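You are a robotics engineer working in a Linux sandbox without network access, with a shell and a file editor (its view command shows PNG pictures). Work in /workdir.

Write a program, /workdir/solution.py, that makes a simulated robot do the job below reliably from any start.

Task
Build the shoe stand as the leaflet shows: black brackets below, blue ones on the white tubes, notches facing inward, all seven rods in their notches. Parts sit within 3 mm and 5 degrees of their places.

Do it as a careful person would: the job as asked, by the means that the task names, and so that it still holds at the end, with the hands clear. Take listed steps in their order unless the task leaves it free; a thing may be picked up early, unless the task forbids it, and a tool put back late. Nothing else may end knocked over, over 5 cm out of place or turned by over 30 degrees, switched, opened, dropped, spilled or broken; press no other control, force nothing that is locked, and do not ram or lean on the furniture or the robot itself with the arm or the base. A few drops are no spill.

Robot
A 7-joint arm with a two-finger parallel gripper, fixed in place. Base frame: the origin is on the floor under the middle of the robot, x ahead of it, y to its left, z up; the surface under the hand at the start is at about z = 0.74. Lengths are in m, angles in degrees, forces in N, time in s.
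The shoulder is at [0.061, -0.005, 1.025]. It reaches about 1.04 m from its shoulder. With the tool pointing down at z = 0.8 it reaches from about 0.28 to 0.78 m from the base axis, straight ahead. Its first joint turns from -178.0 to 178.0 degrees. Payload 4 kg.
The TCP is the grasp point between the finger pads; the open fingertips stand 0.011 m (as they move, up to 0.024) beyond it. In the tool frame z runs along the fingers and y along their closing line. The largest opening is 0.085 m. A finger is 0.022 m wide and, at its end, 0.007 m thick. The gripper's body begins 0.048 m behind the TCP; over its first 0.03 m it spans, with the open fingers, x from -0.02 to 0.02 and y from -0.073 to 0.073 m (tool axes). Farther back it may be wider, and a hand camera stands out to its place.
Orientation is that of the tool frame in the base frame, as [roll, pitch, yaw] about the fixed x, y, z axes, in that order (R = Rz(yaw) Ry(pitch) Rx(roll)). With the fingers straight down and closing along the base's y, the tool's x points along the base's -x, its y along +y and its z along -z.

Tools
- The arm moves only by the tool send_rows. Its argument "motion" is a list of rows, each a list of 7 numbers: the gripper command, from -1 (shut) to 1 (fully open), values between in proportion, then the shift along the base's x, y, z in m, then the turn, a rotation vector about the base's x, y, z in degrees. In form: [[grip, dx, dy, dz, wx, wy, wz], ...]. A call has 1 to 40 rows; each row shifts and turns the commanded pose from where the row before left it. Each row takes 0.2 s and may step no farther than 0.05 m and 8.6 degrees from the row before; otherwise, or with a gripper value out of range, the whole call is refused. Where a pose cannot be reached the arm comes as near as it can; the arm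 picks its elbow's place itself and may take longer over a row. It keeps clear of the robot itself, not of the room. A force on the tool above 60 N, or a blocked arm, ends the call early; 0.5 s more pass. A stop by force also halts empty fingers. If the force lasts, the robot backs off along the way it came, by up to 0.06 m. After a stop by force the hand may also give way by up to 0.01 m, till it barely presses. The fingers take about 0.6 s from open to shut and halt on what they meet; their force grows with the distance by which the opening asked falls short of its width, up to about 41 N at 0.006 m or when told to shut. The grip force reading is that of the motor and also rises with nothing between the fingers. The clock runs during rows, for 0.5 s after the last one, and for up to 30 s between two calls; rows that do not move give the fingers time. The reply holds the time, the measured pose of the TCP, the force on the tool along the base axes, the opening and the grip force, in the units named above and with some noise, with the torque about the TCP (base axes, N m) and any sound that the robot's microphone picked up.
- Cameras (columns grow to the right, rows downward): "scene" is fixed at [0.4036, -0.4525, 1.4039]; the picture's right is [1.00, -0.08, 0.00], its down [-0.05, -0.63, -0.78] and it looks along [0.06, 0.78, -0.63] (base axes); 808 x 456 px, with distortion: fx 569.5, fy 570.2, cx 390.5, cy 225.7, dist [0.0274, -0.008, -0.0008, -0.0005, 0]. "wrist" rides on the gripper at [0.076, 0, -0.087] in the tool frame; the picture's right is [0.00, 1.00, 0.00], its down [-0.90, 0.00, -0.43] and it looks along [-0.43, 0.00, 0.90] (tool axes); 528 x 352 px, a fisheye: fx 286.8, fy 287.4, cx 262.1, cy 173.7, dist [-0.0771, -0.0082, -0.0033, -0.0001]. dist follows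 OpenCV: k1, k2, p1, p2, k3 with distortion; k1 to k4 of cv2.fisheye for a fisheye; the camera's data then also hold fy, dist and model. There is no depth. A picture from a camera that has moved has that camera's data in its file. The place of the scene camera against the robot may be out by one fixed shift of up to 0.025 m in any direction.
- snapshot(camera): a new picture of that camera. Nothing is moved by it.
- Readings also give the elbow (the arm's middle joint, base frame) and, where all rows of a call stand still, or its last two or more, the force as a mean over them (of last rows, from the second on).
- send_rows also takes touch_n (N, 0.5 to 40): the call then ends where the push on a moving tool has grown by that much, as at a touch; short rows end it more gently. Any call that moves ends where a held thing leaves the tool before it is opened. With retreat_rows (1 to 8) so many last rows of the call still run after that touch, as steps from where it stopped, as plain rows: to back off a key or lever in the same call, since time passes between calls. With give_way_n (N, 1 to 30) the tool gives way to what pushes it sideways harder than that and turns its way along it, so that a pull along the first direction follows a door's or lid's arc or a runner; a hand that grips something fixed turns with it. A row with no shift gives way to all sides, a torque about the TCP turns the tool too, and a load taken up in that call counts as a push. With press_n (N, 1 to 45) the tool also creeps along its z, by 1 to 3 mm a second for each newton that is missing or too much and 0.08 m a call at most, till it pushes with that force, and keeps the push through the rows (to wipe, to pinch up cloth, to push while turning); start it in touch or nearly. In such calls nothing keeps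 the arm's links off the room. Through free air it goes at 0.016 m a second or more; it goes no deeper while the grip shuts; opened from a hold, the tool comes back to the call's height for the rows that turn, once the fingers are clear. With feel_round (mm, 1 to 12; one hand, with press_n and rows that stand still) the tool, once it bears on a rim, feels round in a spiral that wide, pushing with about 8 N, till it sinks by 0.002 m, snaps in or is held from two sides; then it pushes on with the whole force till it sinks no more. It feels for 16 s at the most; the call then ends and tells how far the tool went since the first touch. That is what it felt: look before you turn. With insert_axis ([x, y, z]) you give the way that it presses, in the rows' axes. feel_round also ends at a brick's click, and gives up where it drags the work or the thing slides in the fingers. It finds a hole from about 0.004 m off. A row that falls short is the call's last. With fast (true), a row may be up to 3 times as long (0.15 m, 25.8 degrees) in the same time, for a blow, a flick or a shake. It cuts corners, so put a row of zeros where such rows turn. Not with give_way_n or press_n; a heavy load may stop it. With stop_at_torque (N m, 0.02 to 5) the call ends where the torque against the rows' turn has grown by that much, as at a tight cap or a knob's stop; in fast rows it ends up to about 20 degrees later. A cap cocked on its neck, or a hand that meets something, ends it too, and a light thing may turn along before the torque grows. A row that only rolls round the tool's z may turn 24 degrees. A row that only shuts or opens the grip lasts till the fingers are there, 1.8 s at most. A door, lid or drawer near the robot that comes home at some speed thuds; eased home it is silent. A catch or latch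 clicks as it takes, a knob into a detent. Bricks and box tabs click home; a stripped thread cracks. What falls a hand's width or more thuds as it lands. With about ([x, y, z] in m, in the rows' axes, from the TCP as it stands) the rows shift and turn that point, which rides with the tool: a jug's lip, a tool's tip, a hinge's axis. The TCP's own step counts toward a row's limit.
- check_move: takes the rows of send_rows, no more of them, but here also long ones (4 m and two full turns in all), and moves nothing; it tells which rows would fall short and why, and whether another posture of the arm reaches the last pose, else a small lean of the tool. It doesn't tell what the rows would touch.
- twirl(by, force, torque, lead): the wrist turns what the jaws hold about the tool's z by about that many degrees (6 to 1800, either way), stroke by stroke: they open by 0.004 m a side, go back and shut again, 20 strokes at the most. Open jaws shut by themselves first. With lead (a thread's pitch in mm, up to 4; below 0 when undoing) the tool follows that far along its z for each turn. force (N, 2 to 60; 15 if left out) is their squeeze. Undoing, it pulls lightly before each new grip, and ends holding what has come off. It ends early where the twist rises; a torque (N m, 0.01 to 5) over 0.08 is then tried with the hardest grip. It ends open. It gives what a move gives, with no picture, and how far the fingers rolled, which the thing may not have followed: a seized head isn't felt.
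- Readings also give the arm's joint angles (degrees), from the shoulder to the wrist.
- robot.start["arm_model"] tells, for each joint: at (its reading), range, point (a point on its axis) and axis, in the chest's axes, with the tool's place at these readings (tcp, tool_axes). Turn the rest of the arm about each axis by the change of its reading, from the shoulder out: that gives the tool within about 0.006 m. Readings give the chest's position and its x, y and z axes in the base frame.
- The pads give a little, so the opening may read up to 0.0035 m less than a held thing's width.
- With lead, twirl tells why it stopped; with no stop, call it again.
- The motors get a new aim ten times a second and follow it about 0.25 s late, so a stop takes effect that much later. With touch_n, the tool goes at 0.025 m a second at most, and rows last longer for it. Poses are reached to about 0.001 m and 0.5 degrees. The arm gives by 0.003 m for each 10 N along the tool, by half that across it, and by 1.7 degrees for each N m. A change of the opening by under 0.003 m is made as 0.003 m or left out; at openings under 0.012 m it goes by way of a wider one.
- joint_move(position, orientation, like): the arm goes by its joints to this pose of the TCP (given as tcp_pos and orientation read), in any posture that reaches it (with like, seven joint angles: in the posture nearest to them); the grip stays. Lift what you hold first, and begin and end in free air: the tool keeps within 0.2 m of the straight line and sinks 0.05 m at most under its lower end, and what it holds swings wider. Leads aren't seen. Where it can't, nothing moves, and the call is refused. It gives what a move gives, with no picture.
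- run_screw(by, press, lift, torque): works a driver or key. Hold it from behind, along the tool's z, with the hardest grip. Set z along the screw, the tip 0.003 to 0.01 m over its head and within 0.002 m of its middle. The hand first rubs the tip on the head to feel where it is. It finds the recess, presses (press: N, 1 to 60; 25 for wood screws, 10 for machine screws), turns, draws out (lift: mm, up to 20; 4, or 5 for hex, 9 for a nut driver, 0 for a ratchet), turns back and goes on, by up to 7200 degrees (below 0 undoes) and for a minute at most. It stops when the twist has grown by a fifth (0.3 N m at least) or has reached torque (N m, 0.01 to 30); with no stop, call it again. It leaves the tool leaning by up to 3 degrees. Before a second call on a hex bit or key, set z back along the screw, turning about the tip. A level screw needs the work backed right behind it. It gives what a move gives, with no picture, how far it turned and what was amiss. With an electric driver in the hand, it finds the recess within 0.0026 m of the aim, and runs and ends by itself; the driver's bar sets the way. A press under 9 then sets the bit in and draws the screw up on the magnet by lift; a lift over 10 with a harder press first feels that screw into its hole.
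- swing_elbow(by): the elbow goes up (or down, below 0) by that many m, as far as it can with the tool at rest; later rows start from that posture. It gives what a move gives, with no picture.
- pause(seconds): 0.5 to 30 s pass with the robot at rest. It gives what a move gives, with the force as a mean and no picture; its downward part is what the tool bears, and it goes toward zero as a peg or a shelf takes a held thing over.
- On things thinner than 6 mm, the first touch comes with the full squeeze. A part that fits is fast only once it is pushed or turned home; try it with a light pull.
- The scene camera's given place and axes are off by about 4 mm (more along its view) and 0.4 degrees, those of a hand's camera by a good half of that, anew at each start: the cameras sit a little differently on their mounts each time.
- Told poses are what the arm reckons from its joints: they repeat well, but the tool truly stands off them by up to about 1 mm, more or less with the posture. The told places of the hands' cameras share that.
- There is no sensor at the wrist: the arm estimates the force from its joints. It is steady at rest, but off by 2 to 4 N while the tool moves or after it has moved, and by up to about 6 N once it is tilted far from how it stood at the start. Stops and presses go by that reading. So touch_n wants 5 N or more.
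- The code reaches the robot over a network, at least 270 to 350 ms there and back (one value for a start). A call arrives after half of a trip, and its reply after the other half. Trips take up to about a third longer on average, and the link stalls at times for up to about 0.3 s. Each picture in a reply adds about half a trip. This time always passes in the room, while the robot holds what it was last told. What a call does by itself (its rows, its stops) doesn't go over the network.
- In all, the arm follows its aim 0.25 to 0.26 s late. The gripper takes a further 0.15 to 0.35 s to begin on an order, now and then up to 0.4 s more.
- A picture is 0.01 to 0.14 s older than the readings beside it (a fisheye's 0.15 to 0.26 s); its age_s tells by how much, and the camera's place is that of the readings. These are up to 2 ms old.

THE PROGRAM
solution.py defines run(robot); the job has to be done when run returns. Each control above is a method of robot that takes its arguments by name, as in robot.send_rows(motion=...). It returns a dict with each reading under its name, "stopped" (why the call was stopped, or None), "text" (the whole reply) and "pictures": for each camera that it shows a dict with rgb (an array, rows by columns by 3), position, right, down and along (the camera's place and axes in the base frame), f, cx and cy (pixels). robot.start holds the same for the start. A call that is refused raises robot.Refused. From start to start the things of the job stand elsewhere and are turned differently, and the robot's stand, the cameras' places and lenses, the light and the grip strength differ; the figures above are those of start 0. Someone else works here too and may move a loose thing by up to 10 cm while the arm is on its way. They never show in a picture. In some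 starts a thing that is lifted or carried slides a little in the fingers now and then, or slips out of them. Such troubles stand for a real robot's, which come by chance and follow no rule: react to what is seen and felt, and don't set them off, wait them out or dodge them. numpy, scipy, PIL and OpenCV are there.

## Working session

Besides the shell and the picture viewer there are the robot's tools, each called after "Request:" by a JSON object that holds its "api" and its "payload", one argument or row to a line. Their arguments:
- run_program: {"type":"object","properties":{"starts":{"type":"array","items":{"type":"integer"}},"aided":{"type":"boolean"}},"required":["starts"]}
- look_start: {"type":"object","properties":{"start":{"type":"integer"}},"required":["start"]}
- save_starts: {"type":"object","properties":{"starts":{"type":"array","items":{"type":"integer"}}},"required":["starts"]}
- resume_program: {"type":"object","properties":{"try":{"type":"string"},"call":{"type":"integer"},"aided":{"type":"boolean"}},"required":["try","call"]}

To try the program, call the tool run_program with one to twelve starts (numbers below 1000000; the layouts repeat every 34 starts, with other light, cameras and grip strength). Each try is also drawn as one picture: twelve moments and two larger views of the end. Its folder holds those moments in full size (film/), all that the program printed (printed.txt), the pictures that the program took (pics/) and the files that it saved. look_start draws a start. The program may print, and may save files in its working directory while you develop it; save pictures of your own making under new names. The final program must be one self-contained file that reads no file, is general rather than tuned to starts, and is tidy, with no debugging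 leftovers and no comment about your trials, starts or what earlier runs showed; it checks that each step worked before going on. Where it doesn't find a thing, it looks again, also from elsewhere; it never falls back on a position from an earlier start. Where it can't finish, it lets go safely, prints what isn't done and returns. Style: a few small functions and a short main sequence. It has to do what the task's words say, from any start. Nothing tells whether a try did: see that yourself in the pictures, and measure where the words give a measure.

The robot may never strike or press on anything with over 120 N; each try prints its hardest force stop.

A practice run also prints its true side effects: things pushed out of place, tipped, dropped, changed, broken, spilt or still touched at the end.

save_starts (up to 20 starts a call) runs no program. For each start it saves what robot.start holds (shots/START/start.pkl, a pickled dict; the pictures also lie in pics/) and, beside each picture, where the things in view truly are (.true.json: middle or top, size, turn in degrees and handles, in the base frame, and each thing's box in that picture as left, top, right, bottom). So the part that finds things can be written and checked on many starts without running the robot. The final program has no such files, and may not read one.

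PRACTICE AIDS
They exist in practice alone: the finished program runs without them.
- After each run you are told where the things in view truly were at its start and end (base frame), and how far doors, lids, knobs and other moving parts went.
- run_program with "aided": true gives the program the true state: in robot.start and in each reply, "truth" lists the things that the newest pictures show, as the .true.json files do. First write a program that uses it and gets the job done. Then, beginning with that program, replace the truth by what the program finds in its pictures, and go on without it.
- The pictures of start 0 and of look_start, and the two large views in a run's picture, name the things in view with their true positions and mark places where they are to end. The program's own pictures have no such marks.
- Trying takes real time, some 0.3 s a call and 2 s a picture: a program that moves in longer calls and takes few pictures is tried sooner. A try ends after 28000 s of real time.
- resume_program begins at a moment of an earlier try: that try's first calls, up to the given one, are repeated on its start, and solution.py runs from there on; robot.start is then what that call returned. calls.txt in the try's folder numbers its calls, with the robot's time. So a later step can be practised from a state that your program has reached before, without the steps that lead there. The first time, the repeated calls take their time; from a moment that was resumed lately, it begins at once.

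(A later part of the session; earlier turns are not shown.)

```bash
cd /workdir && cat src/a_shapes.py src/b_vision.py
```

```text
"""Builds the shoe stand. Lengths are in mm, angles in degrees, poses are 4 x 4 matrices."""
import collections
import functools
import itertools

import cv2
import numpy as np
from numpy.linalg import inv, norm
from scipy.spatial.transform import Rotation


class Mishap(Exception):
    """A step did not go as planned."""


# ---------------------------------------------------------------- geometry

UP = np.array([0, 0, 1.0])


def pose(x=0, y=0, z=0, yaw=0, pitch=0, roll=0):
    T = np.eye(4)
    T[:3, :3] = Rotation.from_euler('xyz', [roll, pitch, yaw], degrees=True).as_matrix()
    T[:3, 3] = x, y, z
    return T


def nudge(d):
    """Poses from rows of shift and rotation vector."""
    T = np.zeros(d.shape[:-1] + (4, 4))
    T[..., :3, :3] = Rotation.from_rotvec(d[..., 3:], degrees=True).as_matrix()
    T[..., :3, 3], T[..., 3, 3] = d[..., :3], 1
    return T


def apply(T, points):
    return points @ np.swapaxes(T[..., :3, :3], -1, -2) + T[..., None, :3, 3]


def wrap(angle):
    return (angle + 180) % 360 - 180


def bearing(v):
    return np.degrees(np.arctan2(v[1], v[0]))


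def angle(a, b):
    return np.degrees(np.arctan2(norm(np.cross(a, b)), np.dot(a, b)))


def raised(T, by):
    return pose(z=by) @ T


def frame(origin, z, x):
    """The pose with this z axis and an x axis as near as can be to the given one."""
    z = z / norm(z)
    y = np.cross(z, x) / norm(np.cross(z, x))
    return np.vstack([np.c_[np.cross(y, z), y, z, origin], [0, 0, 0, 1]])


def box(x0, x1, y0, y1, z0, z1):
    return [(x0 + x1) / 2, (y0 + y1) / 2, (z0 + z1) / 2, abs(x1 - x0) / 2, abs(y1 - y0) / 2, abs(z1 - z0) / 2, 0]


def cylinder(x, y, radius, z0, z1):
    return [x, y, (z0 + z1) / 2, radius, radius, (z1 - z0) / 2, 1]


class Shape:
    """A union of boxes and upright cylinders.

    Marks are cylinders whose ends only show as circles; gleam is the half-angle of a shiny cylinder's highlight."""

    def __init__(self, solids, marks=(), step=3.0, gleam=0):
        self.solids, self.step, self.gleam = np.array(solids, float), step, gleam
        self.centres, self.halves, self.round = self.solids[:, :3], self.solids[:, 3:6], self.solids[:, 6] > 0
        points, along, a, b = map(np.vstack, zip(*[e for s in self.solids for e in self.corners(s)]))
        sharp = np.all([self.distance(points + 0.4 * d) > 0 for d in (a - b, b - a, a + b)], 0)
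        lines = [np.stack([points, along, a, b], 1)[sharp]] + [np.stack(e, 1) for s in marks for e in self.corners(np.array(s))]
        self.edges = np.vstack(lines)
        ring = [[0, 0, 0]] + [[np.cos(t), np.sin(t), 0] for t in np.arange(6) * np.pi / 3]
        ribs = [c + h * out + self.spread(h[2]) * UP for c, h in zip(self.centres[self.round], self.halves[self.round]) for out in ring]
        self.skin = np.vstack([points[sharp], *ribs])
        size = np.abs(self.skin).max(0)
        self.half, self.axis = size.max(), np.eye(3)[size.argmax()]

    def spread(self, half):
        n = max(1, round(2 * half / self.step))
        return ((np.arange(n)[:, None] + 0.5) / n * 2 - 1) * half

    def corners(self, solid):
        """Points on each edge of a solid, with the edge's direction and the normals of its two faces."""
        centre, half, axes = solid[:3], solid[3:6], np.eye(3)
        if solid[6]:
            t = np.linspace(0, 2 * np.pi, 24, endpoint=False)
            out = np.c_[np.cos(t), np.sin(t), 0 * t]
            for up in (axes[2], -axes[2]):
                yield np.broadcast_arrays(centre + (out + up) * half, np.cross(out, up), out, up)
            return
        for k, i, j in itertools.product(range(3), (-1, 1), (-1, 1)):
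            a, b = i * axes[k - 1], j * axes[k - 2]
            yield np.broadcast_arrays(centre + (a + b) * half + self.spread(half[k]) * axes[k], axes[k], a, b)

    def outline(self, eye):
        """Rows for the edges that show from the eye: point, direction, and the way to the brighter side if known."""
        sight = eye - self.edges[:, 0]
        facing = np.einsum('ijk,ik->ji', self.edges[:, 2:], sight).max(0) > 0.1 * norm(sight, axis=1)
        rows = [(self.edges[facing, :3] * [[1], [1], [0]]).reshape(-1, 9)]
        for centre, half in zip(self.centres[self.round], self.halves[self.round]):
            to_eye = (eye - centre)[:2]
            rim = np.arccos(min(1, half[0] / norm(to_eye)))
            for turn in (rim, -rim, self.gleam, -self.gleam)[:4 if self.gleam else 2]:
                out = pose(yaw=bearing(to_eye) + np.degrees(turn))[:3, 0]
                points = centre + half * out + self.spread(half[2]) * UP
                brighter = np.cross(out, UP) * np.sign(turn) * (abs(turn) == self.gleam)
                rows.append(np.hstack(np.broadcast_arrays(points, UP, brighter)))
        rows = np.vstack(rows)
        return rows[~self.hides(rows[:, :3], eye)].reshape(-1, 3, 3)

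    def distance(self, points):
        """How far each point lies outside the shape; below 0 inside."""
        q = np.abs(points.T.copy()[:, None] - self.centres.T[..., None])
        q[0, self.round], q[1, self.round] = np.hypot(*q[:2, self.round]), 0
        q -= self.halves.T[..., None]
        return (norm(np.maximum(q, 0), axis=0) + np.minimum(q.max(0), 0)).min(0)

    def hides(self, points, eye):
        """For which points the shape is in the way of the eye."""
        start, ray = points.T.copy()[:, None] - self.centres.T[..., None], (eye - points).T.copy()[:, None] + 1e-9
        half, flat = self.halves.T[..., None] - 0.1, (ray[:2] ** 2).sum(0)
        middle, spread = -start / ray, half / abs(ray)
        nearest = -(start * ray)[:2].sum(0) / flat
        root = np.sqrt(np.maximum(0, nearest ** 2 - ((start[:2] ** 2).sum(0) - half[0] ** 2) / flat))
        root[~self.round] = np.inf
        enter, leave = np.maximum((middle - spread).max(0), nearest - root), np.minimum((middle + spread).min(0), nearest + root)
        return (np.minimum(leave, 1) > np.maximum(enter, 0)).any(0)


class Group:
    """Shapes, each with its pose, that move as one."""

    def __init__(self, things):
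        self.things = things

    def outline(self, eye):
        eyes = [apply(inv(T), eye)[0] for _, T in self.things]
        rows = np.vstack([shape.outline(own) @ T[:3, :3].T + np.outer([1, 0, 0], T[:3, 3])
                          for (shape, T), own in zip(self.things, eyes)])
        for (shape, T), own in zip(self.things, eyes):
            rows = rows[~shape.hides(apply(inv(T), rows[:, 0]), own)]
        return rows


def bracket(notches):
    """Origin in the middle, y along the beam, z up; the notches open toward +x."""
    ends = [-80] + [y + side * 9 for y in notches for side in (-1, 1)] + [80]
    teeth = [box(-7.5, 10.5, y0, y1, 2, 16) for y0, y1 in zip(ends[::2], ends[1::2])]
    beam = [box(-10.5, 10.5, -80, 80, -9, 2), box(-10.5, -7.5, -80, 80, 2, 16.5)]
    return Shape([cylinder(0, y, 11.75, -28, 28) for y in (-90, 90)] + teeth + beam,
                 marks=[cylinder(0, y, 6.8, -27, 27) for y in (-90, 90)])


@functools.cache
def hand(opening):
    """The gripper, its camera and the wrist in the tool frame."""
    w, tip = opening / 2, min(24, 24 - (opening - 40) * 0.28)
    finger = [(11, w, w + 8, tip - 38, tip), (13, w + 5, w + 14, tip - 48, tip - 17),
              (19, w + 1, w + 25, tip - 62, tip - 40), (19, 12, 68, -80, tip - 58)]
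    fingers = [box(-x, x, s * y0, s * y1, z0, z1) for x, y0, y1, z0, z1 in finger for s in (-1, 1)]
    return Shape(fingers + [box(-22, 22, -40, 40, -80, -56), cylinder(0, 0, 47, -350, -78),
                            box(-65, 0, -30, 30, -140, -100), box(40, 98, -22, 22, -125, -92)], step=10)


NOTCHES = {'black': (-52, 0, 52), 'blue': (-60, -20, 20, 60)}
SHAPES = {'black': bracket(NOTCHES['black']), 'blue': bracket(NOTCHES['blue']),
          'rod': Shape([cylinder(0, 0, 6, -148, 148)], [cylinder(0, 0, 5.2, -149, 149)], step=6, gleam=0.55),
          'tube': Shape([cylinder(0, 0, 6.5, -74, 74)], [cylinder(0, 0, 5.7, -75, 75)], step=4)}

# The kit's board: origin on the table under its middle, x toward the brackets, y away from the robot.
# The base pan lies loose on it and has the same frame until it is moved.
TABLE_Z = 740
PEGS = [(-145, 125), (-145, -55), (145, -55), (145, 125)]
RACK = [pose(-220 - 32 * i, 0, 22, 90, -90) for i in range(7)]
HOLDERS = [pose(228 + 56 * i, 125, 81) for i in range(4)]
MAT = box(-445, 445, -165, 165, 0, 5.5)
PAN = Shape([box(-168, 168, -78, 148, 5, 10)] + [cylinder(x, y, 6, 10, 29) for x, y in PEGS]
            + [box(-170, 170, y, y + 3, 5, 18) for y in (-80, 147)] + [box(x, x + 3, -80, 150, 5, 18) for x in (-170, 167)],
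            [cylinder(x, y, 4, 33.9, 34) for x, y in PEGS], step=6)
BOARD = Shape([MAT, *PAN.solids], [cylinder(x, y, 4, 33.9, 34) for x, y in PEGS], step=10)
FITTINGS = Shape([box(-436, -196, y - 7, y + 7, 5, 25) for y in (-100, 100)]
                 + [cylinder(*T[:2, 3], 12, 5, 30) for T in HOLDERS], step=5)
GROUND = Shape([MAT, box(-900, 900, -260, 700, -50, 0)], step=100)
LEAFLET = Shape([box(-320, 300, 180 + 0.3 * z, 500, z, z + 60) for z in range(0, 300, 60)], step=100)

# The leaflet's steps in their order, in the pan's frame.
STEPS = ([('black', pose(-145, 35, 38)), ('black', pose(145, 35, 38, 180))]
         + [('rod', pose(0, 35 + y, 46, 180, -90)) for y in NOTCHES['black'][::-1]]
         + [('tube', pose(x, y, 115)) for x, y in PEGS]
         + [('blue', pose(-145, 35, 192)), ('blue', pose(145, 35, 192, 180))]
         + [('rod', pose(0, 35 + y, 200, 180, -90)) for y in NOTCHES['blue'][::-1]])


# ---------------------------------------------------------------- pictures

def tool_pose(reply):
    roll, pitch, yaw = reply['orientation']
    return pose(*np.multiply(reply['tcp_pos'], 1000), yaw, pitch, roll)


class View:
    """One picture with its camera, the hand that shows in it, and its edges at three blurs."""

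    def __init__(self, data, readings, mount=np.eye(4)):
        self.data = data
        self.pose = np.eye(4)
        self.pose[:3] = np.c_[data['right'], data['down'], data['along'], np.multiply(data['position'], 1000)]
        self.pose = self.pose @ mount
        self.hand = hand(round(readings['width'] * 1000)), tool_pose(readings)
        self.image = cv2.GaussianBlur(np.log(data['rgb'].astype(np.float32) + 12), (0, 0), 0.7)
        gx, gy = (cv2.Scharr(self.image, -1, *order, scale=1 / 32) for order in ((1, 0), (0, 1)))
        strongest = cv2.dilate((gx * gx + gy * gy).mean(2), np.ones((5, 5))) + 0.025 ** 2
        edges = np.dstack([(gx * gx - gy * gy).mean(2) / strongest, 2 * (gx * gy).mean(2) / strongest,
                           gx.mean(2) / np.sqrt(strongest), gy.mean(2) / np.sqrt(strongest)])
        self.edges = [cv2.GaussianBlur(edges, (0, 0), s) * s for s in (3, 1.5)] + [edges]

    def project(self, x, y, z):
        """Columns and rows of points given in the camera's frame."""
        k, r = [float(k) for k in self.data['dist']], np.sqrt(x * x + y * y) + 1e-6
        if self.data['model'] == 'fisheye':
            t = np.minimum(np.arctan2(r, z), 1.4)
        else:
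            t, k = np.minimum(r / np.maximum(z, 1), 1.2), k[:2]
        scale = t * (1 + t * t * functools.reduce(lambda rest, term: rest * t * t + term, k[::-1])) / r
        return self.data['f'] * scale * x + self.data['cx'], self.data['fy'] * scale * y + self.data['cy']

    def pixels(self, points):
        return np.stack(self.project(*np.moveaxis(apply(inv(self.pose), points), -1, 0).astype(np.float32, 'C')), -1)

    def shows(self, points, things=()):
        """Which points lie in the picture with neither the hand nor one of the things before them."""
        pixels, size = self.pixels(points), np.array(self.image.shape[1::-1])
        shown = np.all((pixels > 3) & (pixels < size - 4), 1)
        if self.data['model'] == 'fisheye':
            shown &= norm(pixels - size / 2, axis=1) < size[0] / 2 - 8
        for shape, T in [self.hand, *things]:
            shown[shown] = ~shape.hides(apply(inv(T), points[shown]), (inv(T) @ self.pose)[:3, 3])
        return shown


class Outline:
    """The edge points that a view would show of a shape near pose T; fewer of them for the coarser blurs."""

    def __init__(self, view, blur, shape, T, things=()):
        rows = shape.outline((inv(T) @ view.pose)[:3, 3])
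        rows = rows[view.shows(apply(T, rows[:, 0]), things)]
        stride = len(rows) // (150, 300, 3000)[blur] + 1
        points, along, brighter = np.moveaxis(rows[::stride], 1, 0)
        along, brighter = (view.pixels(apply(T, points + d)) - view.pixels(apply(T, points)) for d in (along, brighter))
        turn = np.arctan2(along[:, 1], along[:, 0])
        normal = np.c_[-np.sin(turn), np.cos(turn)]
        side = np.sign((normal * brighter).sum(1, keepdims=True))
        self.wanted = stride * np.float32(np.c_[-np.c_[np.cos(2 * turn), np.sin(2 * turn)] * (side == 0), normal * side])
        self.points = np.float32(np.c_[points, np.ones(len(points))].T)
        self.view, self.edges, self.count = view, view.edges[blur], len(rows)

    def match(self, poses, mounts=np.eye(4)):
        """For each pose, the sum of how well the points fall on edges of their direction."""
        if not self.count:
            return np.zeros(len(poses))
        local = np.float32(np.swapaxes((inv(self.view.pose @ mounts) @ poses)[:, :3], 0, 1)) @ self.points
        found = cv2.remap(self.edges, *self.view.project(*local), cv2.INTER_LINEAR)
        return np.einsum('ijk,jk->i', found, self.wanted)


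def climb(score, start, spread, rounds, first=600):
    """Cross-entropy search for the maximum of a score that takes rows of parameters."""
    random, mean, root = np.random.default_rng(0), start, np.diag(spread)
    for size in [first] + [150] * rounds:
        tries = mean + random.standard_normal((size, len(root))) @ root
        tries[0] = mean
        best = tries[np.argsort(-score(tries))[:16]]
        weights = np.log(17 / np.arange(1, 17))[:, None]
        weights /= weights.sum()
        middle = (weights * best).sum(0)
        root = np.linalg.qr(np.vstack([np.sqrt(0.7 * weights) * (best - middle), 0.55 * root, 0.3 * (middle - mean)]))[1]
        mean = middle
    return mean


Fit = collections.namedtuple('Fit', 'pose quality support')


def fit(shape, T, views, spread, things=(), axes=None):
    """The pose near T that best fits the edges, and how well (0 to 1).

    spread gives the likely shifts and turns along the axes, which are the shape's own unless given."""
    axes = T if axes is None else axes
    spread, d, rest = np.array(spread, float) + 1e-3, np.zeros(6), inv(axes) @ T
    for blur in range(3):
        outlines = [Outline(view, blur, shape, axes @ nudge(d) @ rest, things) for view in views]

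        def score(rows):
            poses = axes @ nudge(rows) @ rest
            return sum(outline.match(poses) for outline in outlines) - ((rows / spread) ** 2).sum(1)
        reach = np.minimum(spread, 8 if blur else np.inf) * 0.5 ** blur
        d = climb(score, d, reach, 10, int(600 * np.prod(np.maximum(1, reach / 10))))
    T = axes @ nudge(d) @ rest
    total, count = sum(outline.match(T[None])[0] for outline in outlines), sum(outline.count for outline in outlines)
    return Fit(T, total / max(count, 30), total - 0.12 * count)


def best_of(fits):
    return max(fits, key=lambda found: found.support)


def track(shape, T, views, spreads, things=(), axes=None):
    """The fit with the first spread, unless one with a later spread is clearly better."""
    fits = (fit(shape, T, views, spread, things, axes) for spread in spreads)
    return functools.reduce(lambda best, other: other if other.support > best.support + abs(best.support) / 12 + 5 else best, fits)


def calibrate(shape, T, views):
    """The shape's pose together with the error in the wrist camera's mount, from views at several headings."""
    spread, d = np.array([3, 3, 1, 0.02, 0.02, 0.5, 2, 2, 2, 0.4, 0.4, 0.4]), np.zeros(12)
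    for blur, share in ((0, 1), (1, 0.6), (2, 0.3), (2, 0.1)):
        outlines = [Outline(view, blur, shape, T @ nudge(d[:6])) for view in views]

        def score(rows):
            poses, mounts = T @ nudge(rows[:, :6]), nudge(rows[:, 6:])
            return sum(outline.match(poses, mounts) for outline in outlines) - ((rows / spread) ** 2).sum(1)
        d = climb(score, d, spread * share, 25)
    return T @ nudge(d[:6]), nudge(d[6:])


def sample(image, pixels):
    """An image's values at any array of pixels; zero outside."""
    flat = pixels.reshape(-1, 2).astype(np.float32)
    rows = np.resize(flat, (len(flat) // 1000 + 1, 1000, 2))
    values = cv2.remap(image, rows, None, cv2.INTER_LINEAR).reshape(-1, *image.shape[2:])
    return values[:len(flat)].reshape(pixels.shape[:-1] + image.shape[2:])


def spot_board(view):
    """The board's rough pose and how sure it is, from the green mat around the grey pan."""
    cell, origin = 8, np.array([-400, -900, TABLE_Z + 8])
    grid = origin + cell * np.dstack([*np.meshgrid(np.arange(220), np.arange(240)), np.zeros((240, 220))])
    shown = view.shows(grid.reshape(-1, 3)).reshape(grid.shape[:2])
    green = sample(view.image, view.pixels(grid)) @ np.float32([-1, 2, -1])
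    green = np.clip(green - np.median(green[shown]), -0.1, 0.3) * shown
    patch = cell * np.dstack([*np.meshgrid(np.arange(-62, 63), np.arange(-62, 63)), np.zeros((125, 125))])
    best = 0, None
    for yaw in range(-180, 180, 3):
        x, y, _ = np.moveaxis(apply(pose(yaw=-yaw), patch), -1, 0)
        used = (abs(x) < 460) & (abs(y) < 195)
        mat = (abs(x) < 445) & (abs(y) < 165) & ((abs(x) > 170) | (abs(y - 35) > 115))
        mat = mat * np.where((x < -200) | (x > 215) & (y < 50), 0.6, 1)
        template = ((mat - mat[used].mean()) * used).astype(np.float32)
        scores = cv2.filter2D(green.astype(np.float32), -1, template / (template ** 2).sum(), borderType=cv2.BORDER_CONSTANT)
        scores[grid[..., :2] @ pose(yaw=yaw)[:2, 1] < 0] = 0
        at = np.unravel_index(scores.argmax(), scores.shape)
        if scores[at] > best[0]:
            best = scores[at], pose(*grid[at][:2], TABLE_Z, yaw)
    return best[::-1]


def cue(view, kind, board, things):
    """Per pixel: how much it looks like a part of this kind, and whether no known thing accounts for it."""
    on_mat = apply(board, np.array([[x, y, 6] for x in range(-190, 200, 20) for y in (-150, -120, -95)]))
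    red, green, blue = np.moveaxis(view.image - np.median(sample(view.image, view.pixels(on_mat)), 0), -1, 0)
    is_blue = np.clip((blue - red - 0.2) / 0.2, 0, 1)
    if kind == 'blue':
        value = is_blue
    elif kind == 'black':
        value = np.clip(-green / 0.3, 0, 1) * np.clip((red - green) / 0.15, 0, 1) * (1 - is_blue)
    else:
        ridge = cv2.morphologyEx(view.image.min(2), cv2.MORPH_TOPHAT, cv2.getStructuringElement(cv2.MORPH_ELLIPSE, (15, 15)))
        value = np.clip(ridge / 0.3, 0, 1) * np.clip(red / 0.4, 0, 1)
    corners = np.array([[-510, -195, 0], [560, -195, 0], [560, 330, 0], [-510, 330, 0]])
    border = np.vstack([np.linspace(a, b, 20) for a, b in zip(corners, np.roll(corners, -1, 0))])
    free = cv2.fillPoly(np.zeros(value.shape, np.uint8), [view.pixels(apply(board, border)).round().astype(np.int32)], 1)
    free *= cv2.circle(free * 0, (free.shape[1] // 2, free.shape[0] // 2), free.shape[1] // 2 - 8, 1, -1)
    for shape, T in [view.hand, *things]:
        for piece in [apply(T, piece) for solid in shape.solids for piece in slices(solid)]:
            if ((piece - view.pose[:3, 3]) @ view.pose[:3, 2]).min() > 10:
                cv2.fillConvexPoly(free, cv2.convexHull(view.pixels(piece).round().astype(np.int32)), 0)
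    free = cv2.erode(free, np.ones((3, 3)))
    return cv2.GaussianBlur(np.dstack([value * free, free]).astype(np.float32), (0, 0), 4 if kind in NOTCHES else 1.5)


def slices(solid):
    """Corner points of short pieces of a solid, which stay nearly convex in a fisheye picture."""
    t = np.arange(8) * np.pi / 4
    ring = np.c_[np.cos(t), np.sin(t)] if solid[6] else np.array([[1, 1], [1, -1], [-1, 1], [-1, -1]])
    unit = np.array([[*xy, z] for xy in ring for z in (-1, 1)], float)
    axis = 2 if solid[6] else solid[3:6].argmax()
    n, along = int(solid[3 + axis] / 25) + 1, np.eye(3)[axis]
    return [solid[:3] + solid[3:6] * (unit * (1 - along) + along * (unit + 2 * i + 1 - n) / n) for i in range(n)]


def streaks(kind, views, board, things):
    """Middles and directions of lines in space along which the views show something like this kind, best first."""
    cues, random = [cue(view, kind, board, things) for view in views], np.random.default_rng(0)
    half = SHAPES[kind].half
    steps = np.r_[np.linspace(-half + 4, half - 4, 24), -half - 14, -half - 7, half + 7, half + 14][:, None]

    def evidence(points):
        value, weight = np.moveaxis(sum(sample(c, view.pixels(points)) for c, view in zip(cues, views)), -1, 0)
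        return value, weight

    def score(rows):
        along = (rows[:, 3:] / norm(rows[:, 3:], axis=1, keepdims=True))[:, None]
        points = rows[:, None, :3] + steps * along
        value, weight = evidence(points)
        share = (value + 0.1) / (weight + 0.7) * (points[..., 2] > TABLE_Z)
        return share[:, :24].mean(1) - 0.15 * share[:, 24:].mean(1) - 0.2 * abs(along[:, 0, 2]) * (kind in NOTCHES)

    cloud = np.mgrid[-510:560:6, -195:300:6, 6:230:6].reshape(3, -1).T + random.uniform(-3, 3, 3)
    cloud = apply(board, cloud[LEAFLET.distance(cloud) > -10])
    value, weight = evidence(cloud)
    cloud = cloud[np.argsort(-value / (weight + 1))[:3000]]
    for _ in range(8):
        a, b = cloud[random.integers(len(cloud) ** random.uniform(0.7, 1, (2, 60000)))]
        length = norm(a - b, axis=1, keepdims=True)
        slack = (2 * half - length) * random.uniform(-0.5, 0.5, length.shape)
        along = (b - a) / (length + 1e-9)
        rows = np.c_[(a + b) / 2 + slack * along, along][abs(length[:, 0] - 1.3 * half) < 0.7 * half][:4000]
        if not len(rows):
            return
        best = climb(score, rows[score(rows).argmax()], [6, 6, 6, 0.04, 0.04, 0.04], 15)
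        middle, along = best[:3], best[3:] / norm(best[3:])
        yield middle, along
        nearest = middle + np.clip((cloud - middle) @ along, -half, half)[:, None] * along
        cloud = cloud[norm(cloud - nearest, axis=1) > (25 if kind in NOTCHES else 10)]
```

```bash
cd /workdir && cat src/c_arm.py && cat dev/build.sh dev/tail.py dev/sum.sh
```

```text
# ---------------------------------------------------------------- the arm

SHOULDER = np.array([60, 0, 1025.0])
UPPER_ARM, FOREARM, WRIST_TO_TCP = 420.8, 314.3, 309.5
DOWN = pose(roll=180)


def tool(x, y, z, heading, lean):
    """A tool pose: the camera is on the heading's side, and the fingers lean that way from straight down."""
    return pose(x, y, z, heading, -lean) @ DOWN


def by_tips(x, y, z, heading, lean):
    """The tool pose that has the fingertips' lowest corner at this point."""
    return tool(x, y, z, heading, lean) @ pose(11 * np.sign(lean), 0, -24)


def backed(T, by):
    """The tool pose drawn back as nearly upward as it can be with something between the open fingers."""
    way = UP - T[2, 1] * T[:3, 1]
    return pose(*(by * way / norm(way))) @ T


def posture(T):
    """Joint angles for a tool pose with the elbow up, and the room left to the limits (below 0: out of reach)."""
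    wrist = T[:3, 3] - WRIST_TO_TCP * T[:3, 2] - SHOULDER
    d = norm(wrist)
    bend = np.arccos(np.clip((d * d - UPPER_ARM ** 2 - FOREARM ** 2) / (2 * UPPER_ARM * FOREARM), -1, 1))
    q1, q4 = bearing(wrist), np.degrees(bend)
    q2 = np.degrees(np.arccos(wrist[2] / d)) - bearing([UPPER_ARM + FOREARM * np.cos(bend), FOREARM * np.sin(bend)])
    R = pose(yaw=q1, pitch=q2 + q4)[:3, :3].T @ T[:3, :3]
    q5, q6, q7 = -bearing(R[:, 2]), np.degrees(np.arccos(np.clip(R[2, 2], -1, 1))), -bearing([R[2, 0], -R[2, 1]])
    room = min((722 - d) / 50, (d - 255) / 50, (165 - abs(q7)) / 30, (114 - q6) / 15, (q6 - 5) / 15, (165 - abs(q5)) / 30)
    return [q1, q2, 0, q4, q5, q6, q7], room


def within_reach(T):
    """The pose, moved toward or away from the robot as little as the arm needs."""
    outward = np.append((T[:3, 3] - SHOULDER)[:2], 0)
    options = (pose(*(by * outward / norm(outward))) @ T for by in sorted(range(-160, 161, 20), key=abs))
    return next((option for option in options if posture(option)[1] > 0), T)


def glide(A, B, step=40):
    """Poses from A (left out) to B along a straight line, turning the way round that the last joint allows."""
    def numbers(T):
        axis, q = np.cross(-UP, T[:3, 2]), posture(T)[0]
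        swing = axis / (norm(axis) + 1e-12) * angle(-UP, T[:3, 2])
        heading = bearing(Rotation.from_rotvec(-swing, degrees=True).apply(T[:3, 0]))
        return np.r_[T[:3, 3], swing, q[0] + q[6] + wrap(heading - q[0] - q[6])]
    a, b = numbers(A), numbers(B)
    n = int(max(norm((b - a)[:3]) / step, (norm((b - a)[3:6]) + abs((b - a)[6])) / 8)) + 1
    return [nudge(c[:6]) @ pose(yaw=c[6]) @ DOWN for c in np.linspace(a, b, n + 1)[1:]]


class Arm:
    def __init__(self, robot):
        self.robot, self.readings, self.mount, self.opening = robot, robot.start, np.eye(4), 85

    @property
    def pose(self):
        return tool_pose(self.readings)

    @property
    def width(self):
        return self.readings['width'] * 1000

    def look(self, camera='wrist'):
        data = self.robot.snapshot(camera=camera)['pictures'][camera]
        return View(data, self.readings, self.mount if camera == 'wrist' else np.eye(4))

    def send(self, poses, **options):
        """Runs through the poses; tells why the arm stopped early, if it did."""
        rows = [[self.opening / 42.5 - 1, *(B - A)[:3, 3] / 1000,
                 *Rotation.from_matrix(B[:3, :3] @ A[:3, :3].T).as_rotvec(degrees=True)]
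                for A, B in zip([self.pose, *poses], poses)]
        for i in range(0, len(rows), 40):
            self.readings = self.robot.send_rows(motion=np.array(rows[i:i + 40]).tolist(), **options)
            if self.readings['stopped']:
                return self.readings['stopped']

    def move(self, *corners, step=40):
        """Goes by straight lines through free air, giving the elbow time to clear the robot's mast."""
        for T in corners:
            stopped = None
            for _ in range(5):
                if np.abs(self.pose - T).max(0) @ [50, 50, 50, 1] > 0.3:
                    stopped = self.send(glide(self.pose, T, step))
                if not stopped or "robot's body" not in stopped:
                    break
            if stopped or norm((self.pose - T)[:3, 3]) > 8:
                raise Mishap(stopped or 'the arm fell short')

    def feel_down(self, T):
        """Goes gently to the pose or to the first touch; tells how far above the pose it ended."""
        self.send(glide(self.pose, T, 4), touch_n=8)
        return self.pose[2, 3] - T[2, 3]

    def jaws(self, opening):
        self.opening = opening
        self.send([self.pose])

    def raise_elbow(self):
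        sag = SHOULDER[2] + UPPER_ARM * np.cos(np.radians(posture(self.pose)[0][1])) - 1000 * self.readings['elbow'][2]
        if sag > 50:
            self.readings = self.robot.swing_elbow(by=float(sag) / 1000)
#!/bin/bash
cd /workdir
if [ "$1" = final ]; then cat src/?_*.py > solution.py; else cat src/?_*.py dev/tail.py $1 > solution.py; fi
python -c "import ast;ast.parse(open('solution.py').read())" && wc -l solution.py


# ======================= dev harness (not part of the final program) =======================
import pickle as _pk, time as _time, traceback as _tb
_out = open('log.txt', 'w')
_st = {'board': np.eye(4), 'calls': [], 'arm': None, 'bench': None}
np.set_printoptions(precision=1, suppress=True, linewidth=200)
def _log(*a): print(f"[{len(_st['calls'])} t{_st.get('t', 0):.0f} c{_time.process_time():.0f}]", *a, file=_out, flush=True)
def _six(T): return np.r_[T[:3, 3], Rotation.from_matrix(T[:3, :3]).as_rotvec(degrees=True)]
def _loc(T, kind=None):
    L = inv(_st['board']) @ T
    if kind in ('rod', 'tube'): return f'{L[:3, 3]} ax{np.array([bearing(L[:, 2]), angle(L[:3, 2], UP)])}'
    return f'{L[:3, 3]} rpy{Rotation.from_matrix(L[:3, :3]).as_euler("xyz", degrees=True)}'
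DROP = 0
_rng = np.random.default_rng()
def _drop(robot, kw):
    """dev only: lets the held thing fall at a random row of its carry"""
    rows = kw['motion']
    if rows[0][0] > -0.99 or len(rows) == 1 and not any(np.abs(rows[0][1:]) > 1e-3):
        _st['fuse'] = int(_rng.integers(1, 26)) if _rng.random() < DROP else 10 ** 6
    elif len(kw) == 1 and _st.get('width', 0) > 0.006:
        if _st['fuse'] < len(rows):
            k, _st['fuse'] = _st['fuse'], 10 ** 6
            robot.send_rows(motion=rows[:k] + [[(_st['width'] * 1000 + 7) / 42.5 - 1] + r[1:] for r in rows[k:k + 3]])
            r = robot.send_rows(motion=[[-1, 0, 0, 0, 0, 0, 0]])
            _log('DROP at', _loc(tool_pose(r))); _st['width'] = r['width']
            r['stopped'] = 'the held thing left the tool (dev)'
            return r
        _st['fuse'] -= len(rows)
    r = robot.send_rows(**kw); _st['width'] = r['width']
    return r
class _Proxy:
    def __init__(s, robot): s._r = robot; s.start = robot.start; s.Refused = robot.Refused
    def __getattr__(s, name):
        def call(**kw):
            r = _drop(s._r, kw) if name == 'send_rows' else getattr(s._r, name)(**kw)
            _st['calls'].append((name, kw, r)); _st['t'] = r.get('time_s', _st.get('t', 0))
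            if r.get('truth') is not None: _st['truth'] = r['truth']
            if name in ('joint_move', 'swing_elbow'): _log(name, r['joint angles'])
            if name == 'send_rows' and (r['stopped'] or len(kw) > 1 or 'reach' in r['text']):
                extra = [l for l in r['text'].split('\n') if l.split(':')[0] not in ('time_s', 'tcp_pos', 'orientation', 'ft_force', 'wrist_torque', 'width', 'grasp_force', 'joint angles', 'elbow', 'chest position', 'chest axes', "joints allow a turn about the tool's z of")]
                _log('   rows', len(kw['motion']), [k for k in kw if k != 'motion'], (inv(_st['board']) @ tool_pose(r))[:3, 3], 'F', r['ft_force'], 'w', r['width'], ' '.join(extra)[:230].replace('the force on the tool changed by as much as was asked', 'touch'))
            return r
        return call
_fit = fit
def fit(shape, T, views, spread, things=(), axes=None):
    res = F, q, sup = _fit(shape, T, views, spread, things, axes)
    kind = next((k for k, s in SHAPES.items() if s is shape), 'board' if shape is BOARD else 'pan')
    A = T if axes is None else axes
    _log('      fit', kind, len(views), 'v', _loc(F, kind), 'moved', _six(inv(A) @ F @ inv(T) @ A), f'q {q:.2f} s {sup:.0f}', 'HAND' if axes is not None else '')
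    return res
def _trace(name, before=None, after=None):
    f = globals()[name]
    def g(*a, **k):
        _log(name, before(*a, **k) if before else '')
        try: r = f(*a, **k)
        except Mishap as e:
            _log('MISHAP in', name, e); raise
        if after: _log(name, '->', after(r, *a, **k))
        return r
    globals()[name] = g
def _board(r, arm):
    _st['board'] = r; return f'{_six(r)} mount {_six(arm.mount).round(2).tolist()}'
_NAMES = {'lower bracket': 'black', 'upper bracket': 'blue', 'shelf rod': 'rod', 'upright tube': 'tube'}
def _truths(since):
    seen = {}
    for name, kw, r in _st['calls'][since:]:
        for x in (r.get('truth') or []) if name == 'snapshot' else []:
            if x['name'] in _NAMES: seen[(x['name'], *np.round(x['centre'], 3))] = x
    return [(_NAMES[x['name']], np.multiply(x['centre'], 1000), x) for x in seen.values()]
def _tr(c, x): return f"true {apply(inv(_st['board']), c)[0]} yaw {wrap(x['yaw'] - bearing(_st['board'][:, 0])):.0f} tilt {x['tilt']}"
def _stock(r, arm, bench):
    _st['bench'] = bench; out = f'{len(bench.parts)} parts, undone {len(bench.undone())} pan {_loc(bench.pan)}'
    truths = _truths(_st['survey0'])
    for p in bench.parts:
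        near = min([t for t in truths if t[0] == p.kind], key=lambda t: norm(t[1] - p.pose[:3, 3]), default=None)
        off = near and norm(near[1] - p.pose[:3, 3]) > 4
        if off or p in bench.loose() and (p.fallen() or bench.over_pan(p.shape, p.pose)):
            out += f"\n     {'OFF' if off else 'stray'} {p.kind} {_loc(p.pose, p.kind)} {_tr(*near[1:]) if near else ''}"
    for k, c, x in truths:
        if not any(p.kind == k and norm(c - p.pose[:3, 3]) < 25 for p in bench.parts): out += f'\n     MISSED {k} {_tr(c, x)}'
    return out
def _s0(arm, bench):
    _st['survey0'] = len(_st['calls']); return ''
_trace('find_board', None, _board)
_trace('survey', _s0, _stock)
_trace('pick', lambda arm, bench, part, grip: f'{part.kind} {_loc(part.pose, part.kind)} cost {grip.cost:.1f} tool {_loc(part.pose @ grip.tool)}')
_trace('release', None, lambda r, arm, bench, part, grip: f'{part.kind} {_loc(part.pose, part.kind)} pan {_loc(bench.pan)} undone {len(bench.undone())}')
_trace('place', lambda arm, bench, part, held, goal: f'{part.kind} {_loc(goal, part.kind)} w {arm.width:.1f} tool {_loc(goal @ inv(held))}')
_trace('tidy', lambda arm, bench, parts: [p.kind for p in parts])
_run = run
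def run(robot):
    try: _run(_Proxy(robot))
    except Exception:
        _log(_tb.format_exc()); print(_tb.format_exc()[-150:])
    _log('END'); _pk.dump((robot.start, _st['calls']), open('calls.pkl', 'wb'))
#!/bin/bash
# short story of each run of a batch
for d in /workdir/runs/$1*; do echo "== $(basename $d) $(tail -1 $d/log.txt | cut -c1-30) $(tail -1 $d/printed.txt | cut -c1-60)"
grep -E "MISHAP|DROP|^     (OFF|stray|MISSED)|tidy|Error" $d/log.txt | cut -c1-${2:-150} | head -${3:-14}; done
```

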